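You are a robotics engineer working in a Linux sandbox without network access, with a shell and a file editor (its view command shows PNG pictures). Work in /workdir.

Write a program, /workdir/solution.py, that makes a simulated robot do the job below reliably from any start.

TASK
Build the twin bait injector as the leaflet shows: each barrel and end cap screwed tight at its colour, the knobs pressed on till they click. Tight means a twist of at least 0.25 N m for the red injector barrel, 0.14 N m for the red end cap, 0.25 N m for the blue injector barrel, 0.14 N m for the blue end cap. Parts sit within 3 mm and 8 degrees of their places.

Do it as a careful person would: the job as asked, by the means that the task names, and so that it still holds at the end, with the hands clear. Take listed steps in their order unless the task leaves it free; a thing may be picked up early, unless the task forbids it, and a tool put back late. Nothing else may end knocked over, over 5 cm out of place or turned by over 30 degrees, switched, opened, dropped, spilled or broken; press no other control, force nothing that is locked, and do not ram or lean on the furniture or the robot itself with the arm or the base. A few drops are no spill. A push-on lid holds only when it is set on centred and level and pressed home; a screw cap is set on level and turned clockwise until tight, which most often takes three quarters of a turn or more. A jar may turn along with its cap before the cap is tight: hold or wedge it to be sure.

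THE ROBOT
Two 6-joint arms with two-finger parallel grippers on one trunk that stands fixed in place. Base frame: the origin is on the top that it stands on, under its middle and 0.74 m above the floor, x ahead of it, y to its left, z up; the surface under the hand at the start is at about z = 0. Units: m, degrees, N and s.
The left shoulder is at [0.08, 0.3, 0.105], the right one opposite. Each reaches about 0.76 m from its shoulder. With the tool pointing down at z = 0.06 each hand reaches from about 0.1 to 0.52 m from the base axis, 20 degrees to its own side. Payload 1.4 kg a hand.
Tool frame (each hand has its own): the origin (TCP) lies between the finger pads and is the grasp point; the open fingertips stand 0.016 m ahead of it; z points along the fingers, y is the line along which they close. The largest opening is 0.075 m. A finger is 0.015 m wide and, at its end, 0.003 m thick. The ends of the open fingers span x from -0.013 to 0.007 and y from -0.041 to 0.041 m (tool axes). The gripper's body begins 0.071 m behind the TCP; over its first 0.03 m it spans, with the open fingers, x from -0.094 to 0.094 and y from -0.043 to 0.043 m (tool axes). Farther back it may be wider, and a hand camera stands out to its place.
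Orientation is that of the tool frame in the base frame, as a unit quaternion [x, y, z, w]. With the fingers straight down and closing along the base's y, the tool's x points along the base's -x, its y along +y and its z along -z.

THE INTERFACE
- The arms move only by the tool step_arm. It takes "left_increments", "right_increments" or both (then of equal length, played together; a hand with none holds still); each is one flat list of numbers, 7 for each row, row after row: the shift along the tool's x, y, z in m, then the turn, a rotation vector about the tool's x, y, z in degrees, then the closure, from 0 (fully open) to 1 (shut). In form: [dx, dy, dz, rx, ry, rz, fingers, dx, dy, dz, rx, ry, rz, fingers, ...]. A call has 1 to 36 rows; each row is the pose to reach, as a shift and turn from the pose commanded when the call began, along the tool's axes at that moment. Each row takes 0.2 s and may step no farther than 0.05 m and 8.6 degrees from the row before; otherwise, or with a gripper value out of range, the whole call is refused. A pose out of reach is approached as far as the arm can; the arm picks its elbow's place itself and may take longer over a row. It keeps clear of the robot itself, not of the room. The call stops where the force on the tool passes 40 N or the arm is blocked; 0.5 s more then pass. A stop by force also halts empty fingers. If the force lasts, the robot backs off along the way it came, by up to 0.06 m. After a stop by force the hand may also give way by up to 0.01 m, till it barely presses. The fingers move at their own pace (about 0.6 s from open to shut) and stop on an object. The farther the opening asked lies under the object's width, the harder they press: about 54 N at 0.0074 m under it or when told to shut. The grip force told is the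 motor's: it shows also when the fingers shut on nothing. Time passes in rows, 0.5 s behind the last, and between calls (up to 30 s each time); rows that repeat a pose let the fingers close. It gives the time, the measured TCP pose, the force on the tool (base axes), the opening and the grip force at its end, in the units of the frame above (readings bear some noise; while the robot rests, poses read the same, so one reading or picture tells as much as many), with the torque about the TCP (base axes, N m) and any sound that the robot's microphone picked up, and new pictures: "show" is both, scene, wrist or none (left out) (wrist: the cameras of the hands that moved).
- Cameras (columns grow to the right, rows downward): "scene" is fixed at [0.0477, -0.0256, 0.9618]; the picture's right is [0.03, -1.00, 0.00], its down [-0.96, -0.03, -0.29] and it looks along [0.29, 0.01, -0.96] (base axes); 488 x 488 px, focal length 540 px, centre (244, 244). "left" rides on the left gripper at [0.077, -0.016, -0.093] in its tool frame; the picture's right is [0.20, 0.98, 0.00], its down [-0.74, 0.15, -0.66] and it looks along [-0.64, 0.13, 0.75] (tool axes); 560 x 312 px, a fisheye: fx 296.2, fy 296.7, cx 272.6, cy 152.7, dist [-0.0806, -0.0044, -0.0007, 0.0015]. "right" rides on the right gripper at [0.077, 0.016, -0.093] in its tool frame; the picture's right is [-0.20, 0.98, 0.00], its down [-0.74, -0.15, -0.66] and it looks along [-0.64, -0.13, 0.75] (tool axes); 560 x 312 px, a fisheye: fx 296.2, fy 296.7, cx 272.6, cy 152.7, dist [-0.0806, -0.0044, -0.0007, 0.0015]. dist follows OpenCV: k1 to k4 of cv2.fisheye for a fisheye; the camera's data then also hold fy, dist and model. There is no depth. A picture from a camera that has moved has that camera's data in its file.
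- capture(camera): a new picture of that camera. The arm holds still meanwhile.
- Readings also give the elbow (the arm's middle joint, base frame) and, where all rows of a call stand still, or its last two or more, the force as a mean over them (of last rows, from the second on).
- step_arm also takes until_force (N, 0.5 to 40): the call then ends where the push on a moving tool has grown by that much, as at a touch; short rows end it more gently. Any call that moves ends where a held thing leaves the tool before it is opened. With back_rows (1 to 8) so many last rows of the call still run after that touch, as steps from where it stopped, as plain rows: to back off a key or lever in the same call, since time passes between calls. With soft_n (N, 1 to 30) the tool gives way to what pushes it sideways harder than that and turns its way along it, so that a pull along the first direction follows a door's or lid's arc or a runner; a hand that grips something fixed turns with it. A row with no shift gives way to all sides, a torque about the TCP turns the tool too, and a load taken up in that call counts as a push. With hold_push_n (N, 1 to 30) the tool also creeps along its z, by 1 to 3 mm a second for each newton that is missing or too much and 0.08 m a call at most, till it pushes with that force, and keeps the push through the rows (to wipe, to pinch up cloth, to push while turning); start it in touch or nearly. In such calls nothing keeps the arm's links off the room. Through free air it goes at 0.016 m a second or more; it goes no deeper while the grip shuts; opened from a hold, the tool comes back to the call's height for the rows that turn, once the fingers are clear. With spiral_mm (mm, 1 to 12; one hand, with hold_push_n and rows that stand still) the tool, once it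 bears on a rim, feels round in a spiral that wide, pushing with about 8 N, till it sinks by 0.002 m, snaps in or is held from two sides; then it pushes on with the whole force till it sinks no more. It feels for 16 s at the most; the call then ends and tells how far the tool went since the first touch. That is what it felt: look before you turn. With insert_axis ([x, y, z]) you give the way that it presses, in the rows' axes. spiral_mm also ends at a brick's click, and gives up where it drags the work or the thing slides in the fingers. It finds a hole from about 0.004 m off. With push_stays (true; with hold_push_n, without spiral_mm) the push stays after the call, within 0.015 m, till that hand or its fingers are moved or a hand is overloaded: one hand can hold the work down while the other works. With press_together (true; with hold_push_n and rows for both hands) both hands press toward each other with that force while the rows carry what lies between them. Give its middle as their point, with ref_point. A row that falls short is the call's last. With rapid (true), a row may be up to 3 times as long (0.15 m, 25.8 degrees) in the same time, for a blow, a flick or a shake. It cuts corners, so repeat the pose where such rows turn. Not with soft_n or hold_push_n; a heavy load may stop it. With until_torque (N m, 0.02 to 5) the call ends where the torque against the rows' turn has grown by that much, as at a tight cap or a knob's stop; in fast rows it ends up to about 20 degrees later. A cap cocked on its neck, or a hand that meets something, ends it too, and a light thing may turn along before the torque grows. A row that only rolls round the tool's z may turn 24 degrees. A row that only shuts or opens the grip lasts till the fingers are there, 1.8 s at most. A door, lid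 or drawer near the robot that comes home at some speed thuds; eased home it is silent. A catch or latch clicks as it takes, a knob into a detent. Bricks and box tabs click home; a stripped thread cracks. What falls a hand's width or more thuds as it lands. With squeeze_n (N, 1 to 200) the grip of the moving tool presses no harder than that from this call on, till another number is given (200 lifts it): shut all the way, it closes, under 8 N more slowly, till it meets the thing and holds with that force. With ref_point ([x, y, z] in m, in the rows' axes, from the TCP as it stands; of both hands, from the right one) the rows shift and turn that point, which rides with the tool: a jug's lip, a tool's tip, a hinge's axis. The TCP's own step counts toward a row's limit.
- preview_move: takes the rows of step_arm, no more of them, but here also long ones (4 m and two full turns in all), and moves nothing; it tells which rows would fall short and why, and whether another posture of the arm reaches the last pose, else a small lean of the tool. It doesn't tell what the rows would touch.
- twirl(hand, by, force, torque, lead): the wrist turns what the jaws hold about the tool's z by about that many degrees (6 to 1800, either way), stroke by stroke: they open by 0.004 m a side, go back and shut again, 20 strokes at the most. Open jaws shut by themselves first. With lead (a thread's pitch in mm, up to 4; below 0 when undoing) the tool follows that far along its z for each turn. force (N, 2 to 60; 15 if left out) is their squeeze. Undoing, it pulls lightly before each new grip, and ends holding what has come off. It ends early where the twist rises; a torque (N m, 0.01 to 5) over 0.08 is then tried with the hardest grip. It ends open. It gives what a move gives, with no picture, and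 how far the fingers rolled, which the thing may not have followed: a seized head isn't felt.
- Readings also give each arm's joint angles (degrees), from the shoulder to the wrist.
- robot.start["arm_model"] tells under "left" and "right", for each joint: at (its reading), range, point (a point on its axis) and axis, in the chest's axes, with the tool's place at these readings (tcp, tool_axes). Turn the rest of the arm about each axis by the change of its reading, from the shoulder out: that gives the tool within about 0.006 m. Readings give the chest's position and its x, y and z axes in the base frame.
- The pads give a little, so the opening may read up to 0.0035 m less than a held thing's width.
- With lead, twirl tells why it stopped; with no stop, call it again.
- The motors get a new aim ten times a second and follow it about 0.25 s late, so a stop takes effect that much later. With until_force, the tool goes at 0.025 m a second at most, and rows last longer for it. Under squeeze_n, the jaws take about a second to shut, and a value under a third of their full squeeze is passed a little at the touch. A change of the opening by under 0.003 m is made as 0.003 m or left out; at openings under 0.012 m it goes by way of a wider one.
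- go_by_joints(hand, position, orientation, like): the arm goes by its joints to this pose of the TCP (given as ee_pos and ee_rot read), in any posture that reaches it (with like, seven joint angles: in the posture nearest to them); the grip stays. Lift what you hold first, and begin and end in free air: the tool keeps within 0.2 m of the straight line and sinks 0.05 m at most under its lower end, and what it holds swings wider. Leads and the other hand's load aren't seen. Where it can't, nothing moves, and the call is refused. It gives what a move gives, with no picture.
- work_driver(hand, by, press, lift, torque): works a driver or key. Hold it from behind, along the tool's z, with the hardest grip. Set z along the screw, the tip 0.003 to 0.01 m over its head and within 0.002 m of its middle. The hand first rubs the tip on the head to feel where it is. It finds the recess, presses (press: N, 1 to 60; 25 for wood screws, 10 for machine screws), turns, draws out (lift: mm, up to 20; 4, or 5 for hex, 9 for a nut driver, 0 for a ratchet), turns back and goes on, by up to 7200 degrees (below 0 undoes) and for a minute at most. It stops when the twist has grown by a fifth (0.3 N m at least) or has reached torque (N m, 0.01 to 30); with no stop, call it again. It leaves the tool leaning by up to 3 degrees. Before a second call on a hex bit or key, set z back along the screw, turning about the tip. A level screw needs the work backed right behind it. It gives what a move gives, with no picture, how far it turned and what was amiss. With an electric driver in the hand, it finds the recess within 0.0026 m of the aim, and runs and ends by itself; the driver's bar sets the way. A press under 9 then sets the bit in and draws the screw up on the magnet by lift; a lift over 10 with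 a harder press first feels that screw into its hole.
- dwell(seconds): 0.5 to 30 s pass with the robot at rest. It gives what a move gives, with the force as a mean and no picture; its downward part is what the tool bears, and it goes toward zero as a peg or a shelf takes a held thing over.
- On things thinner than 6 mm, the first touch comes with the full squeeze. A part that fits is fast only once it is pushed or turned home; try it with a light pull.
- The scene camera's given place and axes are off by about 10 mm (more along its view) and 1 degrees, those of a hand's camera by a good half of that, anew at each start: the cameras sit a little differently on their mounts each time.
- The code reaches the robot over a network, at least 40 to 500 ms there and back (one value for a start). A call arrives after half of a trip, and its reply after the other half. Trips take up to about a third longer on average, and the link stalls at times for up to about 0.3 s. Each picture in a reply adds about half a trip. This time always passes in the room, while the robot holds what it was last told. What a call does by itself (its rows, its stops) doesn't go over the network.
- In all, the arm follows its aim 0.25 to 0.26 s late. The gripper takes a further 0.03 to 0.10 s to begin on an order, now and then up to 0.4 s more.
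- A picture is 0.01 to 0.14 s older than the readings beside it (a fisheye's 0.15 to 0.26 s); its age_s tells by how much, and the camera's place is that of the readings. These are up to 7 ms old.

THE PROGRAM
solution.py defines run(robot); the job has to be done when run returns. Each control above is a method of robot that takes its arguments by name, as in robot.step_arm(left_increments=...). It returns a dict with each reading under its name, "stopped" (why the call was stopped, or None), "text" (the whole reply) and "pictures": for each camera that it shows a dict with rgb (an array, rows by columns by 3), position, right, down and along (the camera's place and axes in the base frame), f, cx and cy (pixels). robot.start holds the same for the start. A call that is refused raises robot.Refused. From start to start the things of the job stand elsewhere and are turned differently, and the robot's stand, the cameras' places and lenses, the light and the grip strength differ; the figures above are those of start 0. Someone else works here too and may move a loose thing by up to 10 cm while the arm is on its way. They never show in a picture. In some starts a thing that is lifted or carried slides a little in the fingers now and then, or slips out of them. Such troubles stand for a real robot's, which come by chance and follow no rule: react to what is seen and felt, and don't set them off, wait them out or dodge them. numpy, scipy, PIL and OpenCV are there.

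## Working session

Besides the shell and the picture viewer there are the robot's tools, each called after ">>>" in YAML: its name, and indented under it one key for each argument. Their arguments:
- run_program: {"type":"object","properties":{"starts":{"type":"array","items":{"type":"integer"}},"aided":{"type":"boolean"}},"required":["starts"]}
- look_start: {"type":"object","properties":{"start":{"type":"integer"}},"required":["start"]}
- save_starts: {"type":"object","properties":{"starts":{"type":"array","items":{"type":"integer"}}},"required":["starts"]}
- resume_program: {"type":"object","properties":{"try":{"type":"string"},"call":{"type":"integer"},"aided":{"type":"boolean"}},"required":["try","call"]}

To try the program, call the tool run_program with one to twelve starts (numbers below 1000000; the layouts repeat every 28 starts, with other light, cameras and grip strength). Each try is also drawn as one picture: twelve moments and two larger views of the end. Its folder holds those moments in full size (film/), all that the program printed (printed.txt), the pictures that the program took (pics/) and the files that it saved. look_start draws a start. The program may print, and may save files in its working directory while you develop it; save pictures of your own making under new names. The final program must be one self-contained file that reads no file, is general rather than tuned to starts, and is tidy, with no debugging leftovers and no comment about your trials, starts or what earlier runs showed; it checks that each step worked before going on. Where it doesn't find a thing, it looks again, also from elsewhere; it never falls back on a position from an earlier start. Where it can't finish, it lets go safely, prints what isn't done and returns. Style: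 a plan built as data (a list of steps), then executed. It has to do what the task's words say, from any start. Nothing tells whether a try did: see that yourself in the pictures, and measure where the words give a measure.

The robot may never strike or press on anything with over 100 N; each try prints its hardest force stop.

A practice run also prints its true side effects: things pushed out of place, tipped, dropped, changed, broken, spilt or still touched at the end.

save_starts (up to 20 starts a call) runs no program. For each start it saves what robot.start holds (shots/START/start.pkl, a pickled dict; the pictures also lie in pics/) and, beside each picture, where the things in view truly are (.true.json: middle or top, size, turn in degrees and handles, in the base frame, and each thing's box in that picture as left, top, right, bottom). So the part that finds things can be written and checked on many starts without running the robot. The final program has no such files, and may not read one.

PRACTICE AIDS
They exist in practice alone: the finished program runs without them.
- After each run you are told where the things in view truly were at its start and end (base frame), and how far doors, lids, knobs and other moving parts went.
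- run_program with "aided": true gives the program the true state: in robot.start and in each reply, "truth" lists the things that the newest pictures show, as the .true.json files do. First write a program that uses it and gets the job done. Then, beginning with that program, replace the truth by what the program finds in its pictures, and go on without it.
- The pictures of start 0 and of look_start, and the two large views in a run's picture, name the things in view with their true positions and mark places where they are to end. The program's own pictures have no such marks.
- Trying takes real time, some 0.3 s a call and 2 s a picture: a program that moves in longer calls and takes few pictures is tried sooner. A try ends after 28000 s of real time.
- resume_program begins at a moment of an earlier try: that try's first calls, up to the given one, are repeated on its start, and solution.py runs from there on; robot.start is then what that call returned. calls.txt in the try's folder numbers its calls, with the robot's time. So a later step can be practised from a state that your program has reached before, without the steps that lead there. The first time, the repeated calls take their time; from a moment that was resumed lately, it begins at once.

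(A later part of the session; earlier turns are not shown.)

```bash
cd /workdir && ls -la . dev runs && cat dev/kin0.py && cat dev/logwrap.py dev/util.py dev/mont.py
```

```text
.:
total 44
drwxr-xr-x  8 agent agent 4096 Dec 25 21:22 .
drwxr-xr-x 22 root  root  4096 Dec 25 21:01 ..
drwxr-xr-x  2 agent agent 4096 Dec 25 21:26 dev
drwxr-xr-x  2 agent agent 4096 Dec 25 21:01 pics
drwxr-xr-x  8 agent agent 4096 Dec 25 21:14 runs
drwxr-xr-x 29 agent agent 4096 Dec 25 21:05 shots
-rw-r--r--  1 agent agent 7213 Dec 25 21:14 solution.py
drwxr-xr-x  3 agent agent 4096 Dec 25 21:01 start0
drwxr-xr-x  2 agent agent 4096 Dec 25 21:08 v

dev:
total 72
drwxr-xr-x 2 agent agent 4096 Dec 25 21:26 .
drwxr-xr-x 8 agent agent 4096 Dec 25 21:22 ..
-rw-r--r-- 1 agent agent 4810 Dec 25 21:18 blockfit.py
-rw-r--r-- 1 agent agent 2137 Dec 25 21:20 blockfit2.py
-rw-r--r-- 1 agent agent 1831 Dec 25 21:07 e1.py
-rw-r--r-- 1 agent agent 1234 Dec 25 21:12 e2.py
-rw-r--r-- 1 agent agent  921 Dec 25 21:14 e3.py
-rw-r--r-- 1 agent agent 1579 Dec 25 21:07 exp_base.py
-rw-r--r-- 1 agent agent 4780 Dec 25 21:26 fingerfit.py
-rw-r--r-- 1 agent agent 5412 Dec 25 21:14 kin0.py
-rw-r--r-- 1 agent agent 2904 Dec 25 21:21 kinfit.py
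-rw-r--r-- 1 agent agent  880 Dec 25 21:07 logwrap.py
-rw-r--r-- 1 agent agent  818 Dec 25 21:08 mont.py
-rw-r--r-- 1 agent agent  429 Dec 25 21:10 util.py
-rw-r--r-- 1 agent agent 3138 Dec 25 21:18 vis0.py

runs:
total 32
drwxr-xr-x 8 agent agent 4096 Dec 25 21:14 .
drwxr-xr-x 8 agent agent 4096 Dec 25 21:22 ..
drwxr-xr-x 3 agent agent 4096 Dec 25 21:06 003_start24
drwxr-xr-x 4 agent agent 4096 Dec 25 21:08 004_start0
drwxr-xr-x 4 agent agent 4096 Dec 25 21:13 005_start24
drwxr-xr-x 4 agent agent 4096 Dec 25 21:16 006_start11
drwxr-xr-x 4 agent agent 4096 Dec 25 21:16 006_start16
drwxr-xr-x 4 agent agent 4096 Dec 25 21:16 006_start24
import numpy as np, time, os
from scipy.spatial.transform import Rotation as Rot
np.set_printoptions(precision=4, suppress=True, linewidth=200)
DOWN = np.diag([-1., 1., -1.])
def rz(a): return Rot.from_euler('z', a, degrees=True).as_matrix()
def ry(a): return Rot.from_euler('y', a, degrees=True).as_matrix()
def rx(a): return Rot.from_euler('x', a, degrees=True).as_matrix()
SIDE = {'left': 1., 'right': -1.}
LO = np.array([-140, -88, 2, -88, -88, -118.]); HI = np.array([140, 118, 175, 88, 88, 118.])
def fk(h, q):
    A = rz(q[0]); p = np.array([0.06, 0.3 * SIDE[h], 0.105]) + A @ [0.02, 0, 0]
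    A = A @ ry(q[1]); p = p + A @ [0, 0, 0.264]
    A = A @ ry(q[2] - 90); p = p + A @ [0.245, 0, 0.06]
    A = A @ ry(q[3] - 90); p = p + A @ [0, 0, -0.074]
    A = A @ rx(q[4]) @ rz(q[5]); p = p + A @ [-0.044, 0, -0.1663]
    return p, A @ DOWN
def ik(h, p, R):
    W = np.array(p) + R @ [-0.044, 0, -0.1663] - [0.06, 0.3 * SIDE[h], 0.105]
    phi = np.degrees(np.arctan2(W[1], W[0]))
    pitch, a5, a6 = Rot.from_matrix(rz(-phi) @ R @ DOWN).as_euler('YXZ', degrees=True)
    x = np.hypot(W[0], W[1]) - 0.02 + 0.074 * np.sin(np.radians(pitch)); z = W[2] + 0.074 * np.cos(np.radians(pitch))
    l1, l2 = 0.264, np.hypot(0.245, 0.06)
    c = (x * x + z * z - l1 * l1 - l2 * l2) / (2 * l1 * l2)
    if abs(c) > 1: return None
    e = np.arccos(c)
    q2 = np.degrees(np.arctan2(x, z) - np.arctan2(l2 * np.sin(e), l1 + l2 * c))
    q3 = np.degrees(e) + 90 - np.degrees(np.arctan2(0.245, 0.06))
    return np.array([phi, q2, q3, pitch + 180 - q2 - q3, a5, a6])
def ok(q, m=1.5): return q is not None and (q > LO + m).all() and (q < HI - m).all()
def qread(h, o):
    a = o[h + '_joint angles']; s = SIDE[h]
    return np.array([-s * a[0], a[1], a[3], a[4], s * (a[5] - 90), s * a[6]])
class Ex:
    def __init__(s, robot):
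        s.r = robot; s.last = robot.start; s.g = {'left': 0., 'right': 0.}
        s.qc = {h: qread(h, s.last) for h in SIDE}
    def pose(s, h):
        return np.array(s.last[h + '_ee_pos']), Rot.from_quat(s.last[h + '_ee_rot']).as_matrix()
    def q(s, h): return ik(h, *s.pose(h))
    def rows(s, h, poses, g=None, **kw):
        if g is not None: s.g[h] = g
        p0, R0 = fk(h, s.qc[h])
        rows = [list(R0.T @ (p - p0)) + list(Rot.from_matrix(R0.T @ R).as_rotvec(degrees=True)) + [s.g[h]] for p, R in poses]
        s.last = s.r.step_arm(**{h + '_increments': [float(v) for r in rows for v in r]}, **kw)
        s.qc[h] = ik(h, *poses[-1])
        if s.last['stopped']: print('STOP', s.last['stopped']); s.qc[h] = s.q(h)
        for k in s.last:
            if 'reach' in k: print(k, s.last[k])
        if hasattr(s.r, 'note'): s.r.note('qc', (h, s.qc[h].copy()))
    def goq(s, h, q, hold=0, **kw):
        q0 = s.qc[h]; n = 1
        while True:
            P = [fk(h, q0 + (q - q0) * k / n) for k in range(n + 1)]
            if all(np.linalg.norm(a[0] - b[0]) < 0.04 and Rot.from_matrix(a[1].T @ b[1]).magnitude() < np.radians(8) for a, b in zip(P, P[1:])): break
            n += 1
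        s.rows(h, P[1:] + [P[-1]] * hold, **kw)
    def go(s, h, p, R, **kw):
        q = ik(h, p, R)
        if not ok(q): print('unreachable', p, q); return False
        s.goq(h, q, **kw); return True
    def line(s, h, p, R=None, step=0.01, hold=0, **kw):
        p0, R0 = fk(h, s.qc[h]); R = R0 if R is None else R; p = np.array(p)
        v = Rot.from_matrix(R0.T @ R).as_rotvec()
        n = max(1, int(np.ceil(max(np.linalg.norm(p - p0) / step, np.linalg.norm(v) / 0.14))))
        P = [(p0 + (p - p0) * k / n, R0 @ Rot.from_rotvec(v * k / n).as_matrix()) for k in range(1, n + 1)]
        s.rows(h, P + [P[-1]] * hold, **kw)
    def sync(s, h, q):
        p, R = fk(h, q)
        s.last = s.r.go_by_joints(hand=h, position=[float(v) for v in p], orientation=[float(v) for v in Rot.from_matrix(R).as_quat()])
        s.qc[h] = np.array(q, float)
        if hasattr(s.r, 'note'): s.r.note('qc', (h, s.qc[h].copy()))
    def cap(s, h):
        return s.r.capture(camera=h)
    def thing(s, name, side=None):
        L = [t for t in s.last['truth'] if t['name'] == name and (side is None or (t['centre'][1] > 0) == (side == 'left'))]
        return L[0]
CAMP = {'left': np.array([0.0776, -0.016, -0.0939]), 'right': np.array([0.0776, 0.0156, -0.0939])}
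def camR(h):
    s = SIDE[h]; r = np.array([0.2023 * s, 0.9793, 0]); a = np.array([-0.6433, 0.1328 * s, 0.754])
    return np.array([r, np.cross(a, r), a]).T
GPTS = np.array([[x, y, z] for x, z in [(0, .016), (-.094, -.06), (.015, -.06), (.095, -.094), (-.09, -.2), (0, -.2)] for y in (-.045, .045)])
def views(h, c, n, rng, dist=(0.13, 0.33), zmin=0.14, near=None):
    out = []
    while len(out) < n:
        R = Rot.from_rotvec(np.r_[rng.normal(0, 0.55, 2), 0]).as_matrix() @ rz(rng.uniform(-170, 170)) @ DOWN
        d = np.array([rng.uniform(-0.3, 0.3), rng.uniform(-0.35, -0.12), 1.]); d /= np.linalg.norm(d)
        ray = R @ camR(h) @ d
        if ray[2] > -0.45: continue
        p = c - ray * rng.uniform(*dist) - R @ CAMP[h]
        q = ik(h, p, R)
        if not ok(q, 4): continue
        G = GPTS @ R.T + p
        low = G[:, 2] < zmin
        if (low & ((np.hypot(*(G[:, :2] - c[:2]).T) > 0.1) | (G[:, 2] < 0.075))).any() or G[:, 0].max() > 0.5 or G[:, 0].min() < 0.17 or (G[:, 1] * SIDE[h]).min() < -0.2: continue
        out.append(q)
    return out
PARK = {h: np.array([20 * SIDE[h], 0, 85, 60, 0, 0.]) for h in SIDE}
import pickle as _pickle, time as _time
class _Log:
    """Development only: records every call and reply."""
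    def __init__(self, robot):
        self._r = robot; self.start = robot.start; self.Refused = robot.Refused
        self._f = open('log.pkl', 'wb'); self.n = 0
        _pickle.dump(('start', {}, robot.start), self._f); self._f.flush()
    def note(self, tag, data):
        _pickle.dump(('note', {'tag': tag}, data), self._f); self._f.flush()
    def __getattr__(self, name):
        fn = getattr(self._r, name)
        def call(**kw):
            try:
                out = fn(**kw)
            except self.Refused as e:
                _pickle.dump((name, kw, {'refused': str(e)}), self._f); self._f.flush()
                raise
            self.n += 1
            _pickle.dump((name, kw, out), self._f); self._f.flush()
            return out
        return call
import pickle, numpy as np, glob
from scipy.spatial.transform import Rotation as Rot
np.set_printoptions(precision=4, suppress=True, linewidth=200)
def load(run):
    if isinstance(run,int): run=glob.glob(f'/workdir/runs/{run:03d}_*')[0]
    out=[]
    with open(run+'/log.pkl','rb') as f:
        while True:
            try: out.append(pickle.load(f))
            except (EOFError,pickle.UnpicklingError): break
    return out
import sys
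from PIL import Image, ImageDraw
def mont(files, out='/workdir/v/a.png', cols=2, scale=1.6, crop=None):
    ims=[]
    for f in files:
        im=Image.open(f).convert('RGB') if isinstance(f,str) else Image.fromarray(f[1])
        if crop: im=im.crop(crop)
        im=im.resize((int(im.width*scale),int(im.height*scale)),Image.LANCZOS)
        ImageDraw.Draw(im).text((4,2),f.split('/')[-1][:-4] if isinstance(f,str) else str(f[0]),fill='yellow',font_size=16)
        ims.append(im)
    w=max(i.width for i in ims); h=max(i.height for i in ims)
    M=Image.new('RGB',(w*cols,h*((len(ims)+cols-1)//cols)))
    for k,im in enumerate(ims): M.paste(im,((k%cols)*w,(k//cols)*h))
    M.save(out)
if __name__=='__main__':
    mont(sys.argv[4:],'/workdir/v/'+sys.argv[1]+'.png',int(sys.argv[2]),float(sys.argv[3]))
```

```bash
cd /workdir && cat dev/vis0.py dev/blockfit2.py dev/kinfit.py dev/fingerfit.py
```

```text
import sys; sys.path.insert(0,'/workdir/dev')
from util import *
exec(open('/workdir/dev/kin0.py').read())
import cv2
from mont import mont
KD = np.array([-0.0806, -0.0044, -0.0007, 0.0015]); KK=np.array([296.2,296.7,272.6,152.7])
def proj(X, K=KK, D=KD):
    r = np.hypot(X[..., 0], X[..., 1]) + 1e-12; t = np.arctan2(r, X[..., 2]); t2=t*t
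    d = t * (1 + t2*(D[0] + t2*(D[1] + t2*(D[2] + t2*D[3])))) / r
    return np.stack([K[0]*X[..., 0]*d + K[2], K[1]*X[..., 1]*d + K[3]], -1)
def rays(uv, K=KK, D=KD):
    uv=np.asarray(uv,float); x=(uv[...,0]-K[2])/K[0]; y=(uv[...,1]-K[3])/K[1]; d=np.hypot(x,y)+1e-12; t=d.copy()
    for _ in range(12):
        t2=t*t; t=d/(1 + t2*(D[0] + t2*(D[1] + t2*(D[2] + t2*D[3]))))
    return np.stack([x/d*np.sin(t),y/d*np.sin(t),np.cos(t)],-1)
def T(R,p):
    M=np.eye(4);M[:3,:3]=R;M[:3,3]=p;return M
def tr(M,X): return X@M[:3,:3].T+M[:3,3]
inv=np.linalg.inv
def se3(v): return T(Rot.from_rotvec(v[3:6]).as_matrix(),v[:3])
def camT(c):
    R=np.array([c['right'],c['down'],c['along']]).T; u,_,v=np.linalg.svd(R); return T(u@v,c['position'])
def pics(run):
    L=load(run); out=[]; last=None; qc={}; qprev={}
    for n,kw,o in L:
        if n=='note' and kw['tag']=='qc': qprev[o[0]]=qc.get(o[0]); qc[o[0]]=o[1]
        elif 'left_ee_pos' in o: last=o
        if n=='capture':
            h=kw['camera']; c=o['pictures'][h]
            out.append(dict(h=h,rgb=c['rgb'],T=camT(c),last=last,qc=qc.get(h),qprev=qprev.get(h),truth=o.get('truth')))
    return out,L[0][2]
def draw(rgb,uvs,s=3,cols=[(255,0,255),(0,255,255),(255,255,0),(0,255,0)]):
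    im=cv2.resize(rgb,None,fx=s,fy=s,interpolation=cv2.INTER_CUBIC)
    for uv,c in zip(uvs,cols):
        for u,v in uv:
            if -50<u<700 and -50<v<600: cv2.circle(im,(int(((u+.5)*s-.5)*8),int(((v+.5)*s-.5)*8)),8,c,-1,cv2.LINE_AA,3)
    return im
def sample(img, uv):
    return cv2.remap(img, uv[...,0].astype(np.float32), uv[...,1].astype(np.float32), cv2.INTER_CUBIC, borderMode=cv2.BORDER_REPLICATE)
def find_edges(img, uv, nrm, tan, reach, chan=None):
    s=np.arange(-reach-2,reach+2.01,0.5)
    prof=sum(sample(img, uv[:,None]+s[None,:,None]*nrm[:,None]+k*tan[:,None]) for k in (-1,0,1))/3
    g=prof[:,2:]-prof[:,:-2]; s=s[1:-1]
    if chan is None: m=np.linalg.norm(g,axis=2)
    else:
        c=prof/(prof.sum(2,keepdims=True)+40)
        gc=c[:,4:]-c[:,:-4]; m=np.maximum((gc*chan[:,None]).sum(2),0)*400; s=s[1:-1]
    pk=(m[:,1:-1]>=m[:,:-2])&(m[:,1:-1]>m[:,2:])
    sc=pk*m[:,1:-1]*np.exp(-.5*(s[1:-1]/(reach*.8))**2)
    k=sc.argmax(1)+1; i=np.arange(len(uv)); a,b,c=m[i,k-1],m[i,k],m[i,k+1]
    return s[k]+0.25*(a-c)/np.minimum(a-2*b+c,-1e-6), np.where(sc.max(1)>0,b,0)
def box_hit(X,C,lo,hi):
    d=C-X; t1=(lo-X)/d; t2=(hi-X)/d
    return np.maximum(np.minimum(t1,t2).max(1),0.0)<np.minimum(np.maximum(t1,t2).min(1),1)
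def cyl_hit(X,C,c,r,z0,z1):
    d=C-X; o=X[:,:2]-c; a=(d[:,:2]**2).sum(1); b=(o*d[:,:2]).sum(1); q=b*b-a*((o*o).sum(1)-r*r); s=np.sqrt(np.maximum(q,0))
    za=(z0-X[:,2])/d[:,2]; zb=(z1-X[:,2])/d[:,2]
    return (q>0)&(np.maximum(np.maximum((-b-s)/a,np.minimum(za,zb)),0)<np.minimum((-b+s)/a,np.maximum(za,zb)))
src=open('/workdir/dev/blockfit.py').read().split("if __name__")[0].replace("rect(-bx,bx,-by,by,bz,0,(30,20),True)","rect(-bx,bx,-by,by,bz,0,(30,20))")
exec(src)
P,D=pickle.load(open('/tmp/blk.pkl','rb'))
def shared(G,D,K,KD_,free):
    v=np.r_[D,K,KD_[:2]]; n=len(D); sc=np.r_[np.ones(n+4),.01,.01]*1e-3
    f=lambda m,M,v: resid(m,M,v[:n],v[n:n+4],np.r_[v[n+4:],KD[2:]])
    Ms=[p['M'] for p in G]
    for gn in range(4):
        H=np.zeros((len(free),)*2);g=np.zeros(len(free));keep=[]
        for p,M in zip(G,Ms):
            m=p['m'];r=f(m,M,v);w=1/np.sqrt(1+(r/.3)**2)
            A=np.array([f(m,M@se3(np.eye(6)[j]*1e-5),v)-r for j in range(6)]).T/1e-5*w[:,None]
            Bm=np.array([(f(m,M,v+np.eye(len(v))[j]*sc[j])-r)/sc[j] for j in free]).T*w[:,None]
            Ap=np.linalg.pinv(A); Br=Bm-A@(Ap@Bm); H+=Br.T@Br; g+=Br.T@(r*w); keep.append((Ap@(r*w),Ap@Bm))
        d=-np.linalg.solve(H+1e-4*np.eye(len(free)),g); v[free]+=d
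        Ms=[M@se3(-a-b@d) for M,(a,b) in zip(Ms,keep)]
    return v,Ms
for it in range(2):
    for p in P: p['M'],p['m']=fitpose(p,p['M'],D,[(3,0),(1.5,0)])
    G=[p for p in P if p['m'] is not None and len(p['m']['i'])>110 and np.mean(abs(resid(p['m'],p['M'],D))<1)>.6]
    v,Ms=shared(G,D,KK,KD,list(range(1,13))); D=v[:len(D)]; D[13]=0
    for p,M in zip(G,Ms): p['M']=M
    print(len(G),dict(zip(names,D.round(2).tolist())))
for run in sorted(set(p['run'] for p in P)):
    for h in SIDE:
        v,_=shared([p for p in G if p['run']==run and p['h']==h],D,KK,KD,[14,15,16,17,18]); print(run[-7:],h,v[14:])
r=np.concatenate([resid(p['m'],p['M'],D) for p in G]);k=np.concatenate([p['m']['k'] for p in G])
for j in (0,1,2,3,4,6): print(j,(k==j).sum(),np.median(r[k==j]).round(3),(1.48*np.median(abs(r[k==j]))).round(3))
for p in P: p.pop('img',None)
pickle.dump((G,D),open('/tmp/blk2.pkl','wb'))
for p in G[:47]:
    if p['run']!=G[0]['run']: break
    Tt=p['B']@inv(p['M']); h=p['h']; C=T(camR(h),CAMP[h]); A=Tt@inv(C); Bq=p['T']@inv(C)
    print(h[0],ik(h,Bq[:3,3],Bq[:3,:3]).round(0),((A[:3,3]-Bq[:3,3])*1000).round(1),Rot.from_matrix(A[:3,:3]@Bq[:3,:3].T).as_rotvec(degrees=True).round(2))
exec(open('/workdir/dev/blockfit.py').read().split("if __name__")[0].replace("rect(-bx,bx,-by,by,bz,0,(30,20),True)","rect(-bx,bx,-by,by,bz,0,(30,20))"))
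G,D=pickle.load(open('/tmp/blk2.pkl','rb'))
def frames(h,q):
    A = rz(q[0]); p0=np.array([0.06, 0.3 * SIDE[h], 0.105]); P=[p0]; Ax=[np.array([0,0,1.])]; p = p0 + A @ [0.02, 0, 0]; P.append(p); Ax.append(A[:,1])
    A = A @ ry(q[1]); p = p + A @ [0, 0, 0.264]; P.append(p); Ax.append(A[:,1])
    A = A @ ry(q[2] - 90); p = p + A @ [0.245, 0, 0.06]; P.append(p); Ax.append(A[:,1])
    A = A @ ry(q[3] - 90); p = p + A @ [0, 0, -0.074]; P.append(p); Ax.append(A[:,0]); P.append(p)
    A = A @ rx(q[4]) @ rz(q[5]); Ax.append(A[:,2]); 
    return np.array(P),np.array(Ax),p+A@[0,0,-.06]
def grav(h,q):
    P,A,g=frames(h,q); ms=[(1,(P[1]+P[2])/2,1.3),(2,(P[2]+P[3])/2,1.0),(3,P[4],0.45),(5,g,0.9)]
    return np.array([sum(np.cross(c-P[j],[0,0,-9.8*m])@A[j] for k,c,m in ms if k>=j) for j in range(6)])
for p in G:
    h=p['h']; C=T(camR(h),CAMP[h]); Bq=p['T']@inv(C); p['q']=ik(h,Bq[:3,3],Bq[:3,:3]); p['tau']=grav(h,p['q'])
    p['dir']=np.clip((p['qc']-p['q'])/[.35,.9,.85,.75,.65,.55],-1,1)
    m=p['m'];r=resid(m,p['M'],D);w=1/np.sqrt(1+(r/.3)**2)
    A=np.array([resid(m,p['M']@se3(np.eye(6)[j]*1e-5),D)-r for j in range(6)]).T/1e-5*w[:,None]
    p['L']=np.linalg.cholesky(A.T@A/len(r)).T
def pred(p,v):
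    h=p['h']; q=p['q']+v[:6]+v[15:21]*p['tau']+v[21:27]*p['dir']+v[33:39]*np.sin(np.radians(p['q']-[0,10,90,70,0,0]))
    t,R=fk(h,q); c=np.array([.06,.3*SIDE[h],0]); base=T(np.eye(3),c)@se3(np.r_[v[27:30]/1000,np.radians(v[30:33])])@T(np.eye(3),-c)
    Cm=base@T(R,t)@T(camR(h),CAMP[h])@se3(np.r_[v[6:9]/1000,np.radians(v[9:12])])
    return inv(Cm)@p['B']@se3([v[12]/1000,v[13]/1000,0,0,0,np.radians(v[14])])
def err(p,v):
    E=inv(p['M'])@pred(p,v); return np.r_[E[:3,3],Rot.from_matrix(E[:3,:3]).as_rotvec()]
if __name__=='__main__':
  for run in sorted(set(p['run'] for p in G)):
    for h in SIDE:
        Q=[p for p in G if p['run']==run and p['h']==h]; print(run[-7:],h,len(Q))
        for name,extra in [('off',{}),('grav',{16:.5,17:.5,18:1,19:1}),('lash',{j:.5 for j in range(21,27)}),('base',{29:5,30:2,31:2}),('gain',{j:2 for j in range(33,39)}),('all',{16:.5,17:.5,18:1,19:1,**{j:.5 for j in range(21,27)},29:5,30:2,31:2})]:
            sg=np.r_[[3]*6,[5]*3,[.7]*3,.5,.5,.5,[1e-6]*24]
            for j,s in extra.items(): sg[j]=s
            fr=np.flatnonzero(sg>1e-5)
            def full(x): v=np.zeros(39); v[fr]=x; return v
            x=least_squares(lambda x: np.r_[np.concatenate([p['L']@err(p,full(x)) for p in Q])/.3,x/sg[fr]],np.zeros(len(fr)),max_nfev=6).x
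            v=full(x); E=np.array([err(p,v) for p in Q])
            print('  %5s px %.2f'%(name,np.sqrt(np.mean([((p['L']@e)**2).sum() for p,e in zip(Q,E)]))),(E[:,:3].std(0)*1000).round(2),np.degrees(E[:,3:].std(0)).round(2),v[:12].round(1),x[15:].round(2))
exec(open('/workdir/dev/vis0.py').read())
from scipy.optimize import least_squares
C0={h:T(camR(h),CAMP[h]) for h in SIDE}
def tri(obs,t=None):
    M=inv(C0['left']@se3([.001,0,-.001,0,0,0]))
    f=lambda v: np.concatenate([proj(tr(M,np.array([v[0],s*(w/2+(v[1] if t is None else t)),v[2]])))-uv for s,w,uv in obs])
    r=least_squares(f,[0,0.001,-0.02]); print((r.x*1000).round(1),r.fun.round(1)); return np.array([r.x[0],r.x[1] if t is None else t,r.x[2]])
a,b=.0744,.0301
V=np.array([tri([(1,a,(325,298)),(1,b,(282,297))],0),tri([(1,a,(343,151)),(1,b,(299,145))],0),tri([(1,a,(350.5,136)),(1,b,(305.5,127.5)),(-1,a,(188.5,107)),(-1,b,(237.5,115.5))],0),
 tri([(1,a,(355,136)),(1,b,(310.5,127.5)),(-1,a,(183.5,105.5)),(-1,b,(232.5,113.5))]),tri([(-1,a,(154,143)),(-1,b,(211,154)),(1,b,(329,171))]),tri([(-1,b,(131,241)),(1,a,(431,251)),(1,b,(387,260))])])
tri([(-1,a,(117,261)),(-1,b,(194,282))],0); tri([(-1,b,(125,263)),(-1,a,(66,244))])
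V=np.array([[-50.3,0,-45.75],[-21,0,-8],[-5.85,0,15.3],[6.1,0,15.2],[6.7,2.6,15.7],[7.06,7.3,-12.2],[7.1,23,-50]])/1000; NS=[14,10,3,2,8,16]
def fmodel(V,w):
    X=[];Tn=[];S=[]
    for s in (-1,1):
        W=V*[1,s,1]+[0,s*w/2,0]
        for i,n in enumerate(NS):
            t=(np.arange(n)+1)/(n+1)*(0.8 if i==0 else 1)+(0.2 if i==0 else 0); X.append(W[i]+t[:,None]*(W[i+1]-W[i])); Tn.append(np.tile((W[i+1]-W[i])/np.linalg.norm(W[i+1]-W[i])*s,(n,1))); S+=[i]*n
    return np.concatenate(X),np.concatenate(Tn),np.array(S)
def fmeas(p,M,V,reach):
    X,t,S=fmodel(V,p['w']); uv=proj(tr(M,X)); tan=proj(tr(M,X+t*1e-4))-uv; tan/=np.linalg.norm(tan,axis=1)[:,None]; n=np.c_[tan[:,1],-tan[:,0]]
    img=p['rgb'].astype(np.float32); s=np.arange(-reach-1,reach+1.01,.5)
    prof=sum(sample(img,uv[:,None]+s[None,:,None]*n[:,None]+k*tan[:,None]*.7) for k in(-1,0,1)).sum(2)/9
    g=prof[:,2:]-prof[:,:-2]; s=s[1:-1]; 
    if reach>4: g=g/(prof[:,:-2]+10)**1.5*600
    k=np.clip(g.argmax(1),1,len(s)-2); i=np.arange(len(uv)); A,B,Cc=g[i,k-1],g[i,k],g[i,k+1]
    off=s[k]+np.clip(0.25*(A-Cc)/np.minimum(A-2*B+Cc,-1e-6),-.5,.5); okk=(B>8)&(uv[:,1]<285)
    return dict(i=np.flatnonzero(okk),n=n[okk],e=(uv+off[:,None]*n)[okk],S=S[okk])
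def fres(p,M,V): m=p['m']; return ((proj(tr(M,fmodel(V,p['w'])[0][m['i']]))-m['e'])*m['n']).sum(1)
cams=[]
for run in sorted(glob.glob('/workdir/runs/006_*')):
    P,st=pics(run)
    for h in SIDE:
        Q=[p for p in P if p['h']==h][24:]
        cams.append(dict(h=h,name=run[-7:],v=np.zeros(6),P=[dict(rgb=p['rgb'],w=w) for p,w in zip(Q,(.0525,.03,0,0,.075)) if w]))
for s in range(27):
    d=pickle.load(open(f'/workdir/shots/{s}/start.pkl','rb'))
    for h in SIDE: cams.append(dict(h=h,name=s,v=np.zeros(6),P=[dict(rgb=d['pictures'][h]['rgb'],w=.075)]))
SG=np.r_[.004,.004,.006,[np.radians(.4)]*3]
Mof=lambda c,v: inv(C0[c['h']]@se3(v))
def fitcam(c,V,sched):
    for reach in sched:
        for p in c['P']: p['m']=fmeas(p,Mof(c,c['v']),V,reach)
        c['v']=least_squares(lambda v: np.r_[np.concatenate([fres(p,Mof(c,v),V) for p in c['P']]),v/SG*min(reach,3)/3],c['v'],loss='cauchy',f_scale=reach/6,x_scale=SG,max_nfev=8).x
for c in cams: fitcam(c,V,[30,20,10,5,3])
free=[k for k in range(21) if k not in (2,20,5)]
for it in range(6):
    H=np.zeros((len(free),)*2);g=np.zeros(len(free));keep=[]
    for c in cams:
        f=lambda v,V: np.r_[np.concatenate([fres(p,Mof(c,v),V) for p in c['P']]),v/SG]
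        r=f(c['v'],V); w=1/np.sqrt(1+(r/.4)**2)*(1 if len(c['P'])>1 else .5); w[-6:]=1
        A=np.array([f(c['v']+np.eye(6)[j]*1e-5,V)-r for j in range(6)]).T/1e-5*w[:,None]
        Bm=np.array([f(c['v'],V+np.eye(21)[j].reshape(7,3)*1e-5)-r for j in free]).T/1e-5*w[:,None]
        Ap=np.linalg.pinv(A); Br=Bm-A@(Ap@Bm); H+=Br.T@Br; g+=Br.T@(r*w); keep.append((Ap@(r*w),Ap@Bm))
    d=-np.linalg.solve(H+np.eye(len(free))/.003**2,g); V.ravel()[free]+=d
    for c,(a_,b_) in zip(cams,keep): c['v']+=-a_-b_@d; fitcam(c,V,[3,2])
    print((V*1000).round(2).tolist())
for c in cams[:6]:
    r=np.concatenate([fres(p,Mof(c,c['v']),V) for p in c['P']]); S=np.concatenate([p['m']['S'] for p in c['P']])
    print(c['name'],c['h'],(c['v'][:3]*1000).round(1),np.degrees(c['v'][3:]).round(2),[float(np.sqrt(np.mean(r[S==k]**2)).round(2)) for k in range(6)])
A=np.array([c['v'] for c in cams[6:]])*np.r_[[1000]*3,[57.3]*3]; print(np.median(A[0::2],0),np.median(A[1::2],0),A.std(0)); print([np.r_[c['v'][:3]*1000].round(1).tolist() for c in cams[6:] if c['name'] in (11,16,24)])
print([round(float(np.median(abs(fres(c['P'][0],Mof(c,c['v']),V)))),2) for c in cams[6:]])
c=cams[1]; mont([(i,draw(p['rgb'],[proj(tr(Mof(c,c['v']),fmodel(V,p['w'])[0]))],4)[300:1200,300:1900]) for i,p in enumerate(c['P'][1:2])],cols=1,scale=1)
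pickle.dump({(c['name'],c['h']):c['v'] for c in cams},open('/tmp/mounts.pkl','wb'))
```

View /workdir/start0/pics/000_scene.png

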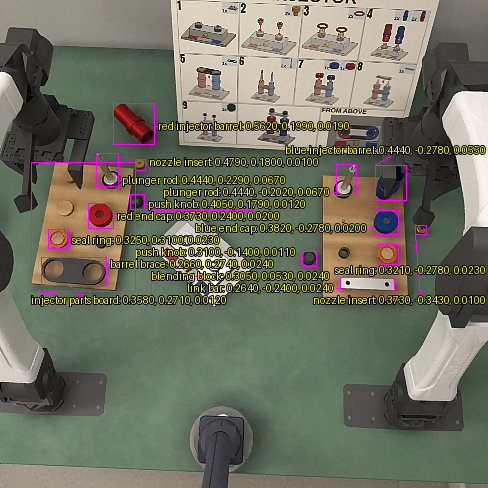

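```bash
cd /workdir && ls runs/004_start0/pics | head -60; cat dev/e1.py dev/e3.py; cat dev/blockfit.py | head -70; cat shots/0/pics/*scene*.true.json | head -c 2500
```

```text
000_left.json
000_left.png
000_right.json
000_right.png
000_scene.json
000_scene.png
004_right.json
004_right.png
007_right.json
007_right.png
010_right.json
010_right.png
013_right.json
013_right.png
018_left.json
018_left.png
020_left.json
020_left.png
026_left.json
026_left.png
030_left.json
030_left.png
034_left.json
034_left.png
039_left.json
039_left.png
044_left.json
044_left.png
049_left.json
049_left.png
054_left.json
054_left.png
059_right.json
059_right.png
064_right.json
064_right.png
069_right.json
069_right.png
074_right.json
074_right.png
078_right.json
078_right.png
def run(robot):
    robot = _Log(robot); e = Ex(robot)
    print(os.getcwd(), type(robot.start['truth']))
    print(robot.start['truth'])
    t0 = time.time()
    e.go('right', [0.35, -0.3, 0.22], DOWN)
    print(e.last['text']); print(e.last.keys())
    e.go('left', [0.35, 0.3, 0.22], DOWN)
    print(time.time() - t0)
    # leaflet views, hand pitched forward
    for h, y, yaw in [('right', -0.13, 20), ('right', -0.02, 30), ('left', 0.05, -25)]:
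        for x, z in [(0.46, 0.2), (0.42, 0.12)]:
            R = rz(yaw) @ ry(-15) @ DOWN
            e.go(h, [x, y, z], R)
            print(h, [x, y, z], e.pose(h)[0], Rot.from_matrix(e.pose(h)[1] @ R.T).as_rotvec(degrees=True), e.last[h + '_force'], time.time() - t0)
            c = e.cap(h)
            print(time.time() - t0)
        e.go(h, [0.35, y, 0.22], R)
        if y != -0.13: e.go(h, [0.35, 0.3 if h == 'left' else -0.3, 0.22], DOWN)
    print(c['text']); print(c.keys())
    for yaw in (-60, -20, 20):
        e.go('left', [0.32, 0.06, 0.2], rz(yaw) @ DOWN)
        e.go('left', [0.32, 0.06, 0.085], rz(yaw) @ DOWN)
        e.cap('left')
    e.go('left', [0.32, 0.06, 0.2], DOWN)
    for p in [(0.30, 0.28, 0.07), (0.38, 0.25, 0.07), (0.41, 0.17, 0.06)]:
        e.go('left', [p[0], p[1], 0.2], DOWN)
        e.go('left', p, DOWN)
        e.cap('left')
        e.go('left', [p[0], p[1], 0.2], DOWN)
    e.go('left', [0.56, 0.21, 0.2], DOWN)
    e.go('left', [0.56, 0.21, 0.07], DOWN)
    print(e.last['text'])
    e.cap('left')
    e.go('left', [0.5, 0.3, 0.2], DOWN)
    for p in [(0.28, -0.24, 0.07), (0.38, -0.27, 0.07), (0.31, -0.14, 0.05), (0.38, -0.35, 0.05), (0.46, -0.24, 0.16)]:
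        e.go('right', [p[0], p[1], 0.2], DOWN)
        e.go('right', p, DOWN)
        e.cap('right')
        e.go('right', [p[0], p[1], 0.2], DOWN)
    print(time.time() - t0)
def run(robot):
    robot = _Log(robot); e = Ex(robot)
    rng = np.random.default_rng(int(e.thing('blending block')['centre'][0] * 1000))
    c = np.array(e.thing('blending block')['centre'])
    for h in SIDE:
        q = e.qc[h].copy(); q[1:4] = PARK[h][1:4]
        e.goq(h, q); e.goq(h, PARK[h])
    for h in SIDE:
        V = views(h, c, 24, rng)
        q = e.qc[h]
        while V:
            k = int(np.argmin([np.abs(v - q).max() for v in V])); q = V.pop(k)
            if min((GPTS @ R.T + p)[:, 2].min() for p, R in [fk(h, e.qc[h] + (q - e.qc[h]) * t) for t in np.linspace(.1, .9, 9)]) < 0.14:
                m = (q + e.qc[h]) / 2; m[1:4] = [0, 80, 65]
                e.goq(h, m)
            e.goq(h, q, hold=2); e.cap(h)
        m = e.qc[h].copy(); m[1:4] = [0, 80, 65]; e.goq(h, m)
        e.goq(h, PARK[h])
        for g in (0.3, 0.6, 0.8, 1.0, 0.):
            e.goq(h, e.qc[h], g=g, hold=2); e.cap(h)
exec(open('/workdir/dev/vis0.py').read())
from scipy.optimize import least_squares
import scipy.sparse as sp
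names='bx by bz tx ty tz sx rb rh px0 px1 py0 py1 cy'.split()
D0=np.array([80,50,6,56,22,36,33,12,6,25,55,27,43,0.])
def seg(a,b,n):
    a=np.array(a,float);b=np.array(b,float); t=(np.arange(n)+1)/(n+1); return a+t[:,None]*(b-a), np.tile((b-a)/np.linalg.norm(b-a),(n,1))
def model(D,C):
    bx,by,bz,tx,ty,tz,sx,rb,rh,px0,px1,py0,py1,cy=D; out=[]
    def rect(x0,x1,y0,y1,z,kind,nn,low=False):
        c=[[x0,y0],[x1,y0],[x1,y1],[x0,y1]]; facing=[C[1]<-50,C[0]>80,C[1]>50,C[0]<-80]
        for i in range(4):
            zz=0 if low and facing[i] else z
            out.append((*seg(c[i]+[zz],c[(i+1)%4]+[zz],nn[i%2]),(5 if zz==0 else kind)))
    rect(-bx,bx,-by,by,bz,0,(30,20),True)
    rect(-px1,-px0,-py1,-py0,bz,1,(8,4)); rect(px0,px1,-py1,-py0,bz,2,(8,4))
    rect(-tx,tx,cy-ty,cy+ty,tz,3,(20,10))
    a=np.arange(20)*2*np.pi/20
    for s in(-1,1):
        for r,k in((rb,6),(rh,4)): out.append((np.c_[s*sx+r*np.cos(a),cy+r*np.sin(a),a*0+48],np.c_[-np.sin(a),np.cos(a),a*0],k))
    return np.concatenate([o[0] for o in out])/1000,np.concatenate([o[1] for o in out]),np.concatenate([[o[2]]*len(o[0]) for o in out])
CH=np.array([[-.5,1,-.5],[-1,.5,.5],[.5,.5,-1],[0,0,0],[0,0,0],[-.5,1,-.5],[0,0,0]])
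def measure(p,M,D,reach,coarse):
    C=inv(M)[:3,3]; X,t,k=model(D,C*1000)
    vis=~box_hit(X,C,np.array([-D[3]-1,-D[4]-1,0])/1000,np.array([D[3]+1,D[4]+1,D[5]+1])/1000)|(X[:,2]>0.03)
    for s in(-1,1): vis&=~cyl_hit(X,C,[s*D[6]/1000,0],0.014,0.036,0.049)|(X[:,2]>0.04)
    uv=proj(tr(M,X)); tan=proj(tr(M,X+t*1e-4))-uv; tan/=np.linalg.norm(tan,axis=1)[:,None]; n=np.c_[-tan[:,1],tan[:,0]]
    vis&=(uv[:,0]>15)&(uv[:,0]<545)&(uv[:,1]>4)&(uv[:,1]<305)
    if 'img' not in p:
        p['img']=p['rgb'].astype(np.float32)
    vis&=sample(p['fm'],uv[None])[0]<.5
    if coarse: vis&=np.isin(k,(0,1,2,5))
    off,st=find_edges(p['img'],uv,n,tan,reach,CH[k] if coarse else None)
    vis&=st>8
    return dict(C=C*1000,i=np.flatnonzero(vis),n=n[vis],e=(uv+off[:,None]*n)[vis],k=k[vis],st=st[vis])
def resid(m,M,D,K=KK,KD_=KD):
    X=model(D,m['C'])[0][m['i']]; return ((proj(tr(M,X),K,KD_)-m['e'])*m['n']).sum(1)
def fitpose(p,M,D,sched):
    for reach,coarse in sched:
        m=measure(p,M,D,reach,coarse)
        if len(m['i'])<30: return M,None
        X=model(D,m['C'])[0][m['i']]
        f=lambda v: np.r_[((proj(tr(M@se3(v),X))-m['e'])*m['n']).sum(1), v[:3]/0.02,v[3:]/0.05]
        M=M@se3(least_squares(f,np.zeros(6),loss='cauchy',f_scale=reach/8+0.1,x_scale=[1e-3]*3+[1e-2]*3,max_nfev=10).x)
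    return M,m
def prep(run):
    P,st=pics(run); b=st['truth'][0]; B=T(rz(b['yaw']),b['centre'][:2]+[0]); out=[]
    for h in SIDE:
        Q=[p for p in P if p['h']==h]
        mx=np.percentile([p['rgb'].max(2) for p in Q[:24]],85,axis=0); fm=cv2.dilate(cv2.morphologyEx((mx<105).astype(np.uint8),cv2.MORPH_OPEN,np.ones((3,3))),np.ones((9,9))).astype(np.float32)
        for p in Q[:24]: p['fm']=fm; p['B']=B; p['run']=run; out.append(p)
    return out
if __name__=='__main__':
    P=sum([prep(r) for r in sorted(glob.glob('/workdir/runs/006_*'))],[]); D=D0.copy()
    for p in P:
        p['M'],p['m']=fitpose(p,inv(p['T'])@p['B'],D,[(35,1),(25,1),(15,1),(8,1),(4,1),(3,0)])
    for it in range(3):
        G=[p for p in P if p['m'] is not None and len(p['m']['i'])>110 and np.mean(abs(resid(p['m'],p['M'],D))<1)>.6]
        # Schur-style Gauss-Newton on shared dims
        for gn in range(4):
            H=np.zeros((len(D),)*2);g=np.zeros(len(D));keep=[]
            for p in G:
                m=p['m'];r=resid(m,p['M'],D);w=1/np.sqrt(1+(r/.4)**2)
                A=np.array([resid(m,p['M']@se3(np.eye(6)[j]*1e-5),D)-r for j in range(6)]).T/1e-5*w[:,None]
                Bm=np.array([resid(m,p['M'],D+np.eye(len(D))[j]*1e-3)-r for j in range(len(D))]).T/1e-3*w[:,None]
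                Ap=np.linalg.pinv(A); Br=Bm-A@(Ap@Bm); H+=Br.T@Br; g+=Br.T@(r*w); keep.append((Ap@(r*w),Ap@Bm))
            pr=np.zeros(len(D))+1e-3; pr[0]=1e7
            dD=-np.linalg.solve(H+np.diag(pr),g); D=D+dD
            for p,(a,b) in zip(G,keep): p['M']=p['M']@se3(-a-b@dD)
        print(len(G),dict(zip(names,D.round(2).tolist())))
{"time_s": 0.0, "things": [{"name": "blending block", "centre": [0.305, 0.053, 0.024], "size": [0.16, 0.1, 0.048], "yaw": -131.0, "tilt": 0, "foot_top_z": [0.0, 0.048], "box": [151, 210, 253, 307]}, {"name": "nozzle insert", "centre": [0.479, 0.18, 0.01], "size": [0.018, 0.018, 0.019], "yaw": 84.0, "tilt": 0, "foot_top_z": [0.0, 0.019], "box": [135, 159, 145, 170]}, {"name": "seal ring", "centre": [0.325, 0.31, 0.023], "size": [0.036, 0.036, 0.004], "yaw": -92.0, "tilt": 0, "foot_top_z": [0.021, 0.025], "box": [48, 229, 68, 248]}, {"name": "plunger rod", "centre": [0.444, 0.229, 0.067], "size": [0.025, 0.025, 0.11], "yaw": -92.0, "tilt": 0, "foot_top_z": [0.012, 0.122], "box": [96, 153, 118, 186]}, {"name": "barrel brace", "centre": [0.266, 0.274, 0.024], "size": [0.112, 0.044, 0.008], "yaw": -92.0, "tilt": 0, "foot_top_z": [0.02, 0.028], "box": [41, 257, 106, 285]}, {"name": "nozzle insert", "centre": [0.373, -0.343, 0.01], "size": [0.018, 0.018, 0.019], "yaw": -113.0, "tilt": 0, "foot_top_z": [0.0, 0.019], "box": [415, 225, 426, 234]}, {"name": "seal ring", "centre": [0.321, -0.278, 0.023], "size": [0.036, 0.036, 0.004], "yaw": -90.0, "tilt": 0, "foot_top_z": [0.021, 0.025], "box": [377, 244, 398, 264]}, {"name": "plunger rod", "centre": [0.444, -0.202, 0.067], "size": [0.025, 0.025, 0.11], "yaw": -90.0, "tilt": 0, "foot_top_z": [0.012, 0.122], "box": [336, 164, 356, 195]}, {"name": "link bar", "centre": [0.264, -0.24, 0.024], "size":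 [0.092, 0.02, 0.008], "yaw": -90.0, "tilt": 0, "foot_top_z": [0.02, 0.028], "box": [340, 277, 394, 291]}, {"name": "red injector barrel", "centre": [0.562, 0.199, 0.019], "size": [0.039, 0.039, 0.085], "yaw": -35.0, "tilt": 94, "foot_top_z": [-0.009, 0.048], "box": [113, 103, 154, 144]}, {"name": "red end cap", "centre": [0.373, 0.24, 0.02], "size": [0.042, 0.042, 0.016], "yaw": -90.0, "tilt": 0, "foot_top_z": [0.012, 0.028], "box": [88, 203, 113, 228]}, {"name": "push knob", "centre": [0.405, 0.179, 0.012], "size": [0.024, 0.024, 0.021], "yaw": 174.0, "tilt": 81, "foot_top_z": [-0.005, 0.029], "box": [130, 194, 144, 209]}, {"name": "blue injector barrel", "centre": [0.444, -0.278, 0.055], "size": [0.039, 0.039, 0.085], "yaw": -90.0, "tilt": 0, "foot_top_z": [0.012, 0.097], "box": [375, 165, 406, 200]}, {"name": "blue end cap", "centre": [0.382, -0.278, 0.02], "size": [0.042, 0.042, 0.016], "yaw": -90.0, "tilt": 0, "foot_top_z": [0.012, 0.028], "box": [373, 210, 398, 234]}, {"name": "push knob", "centre": [0.31, -0.14, 0.01
```

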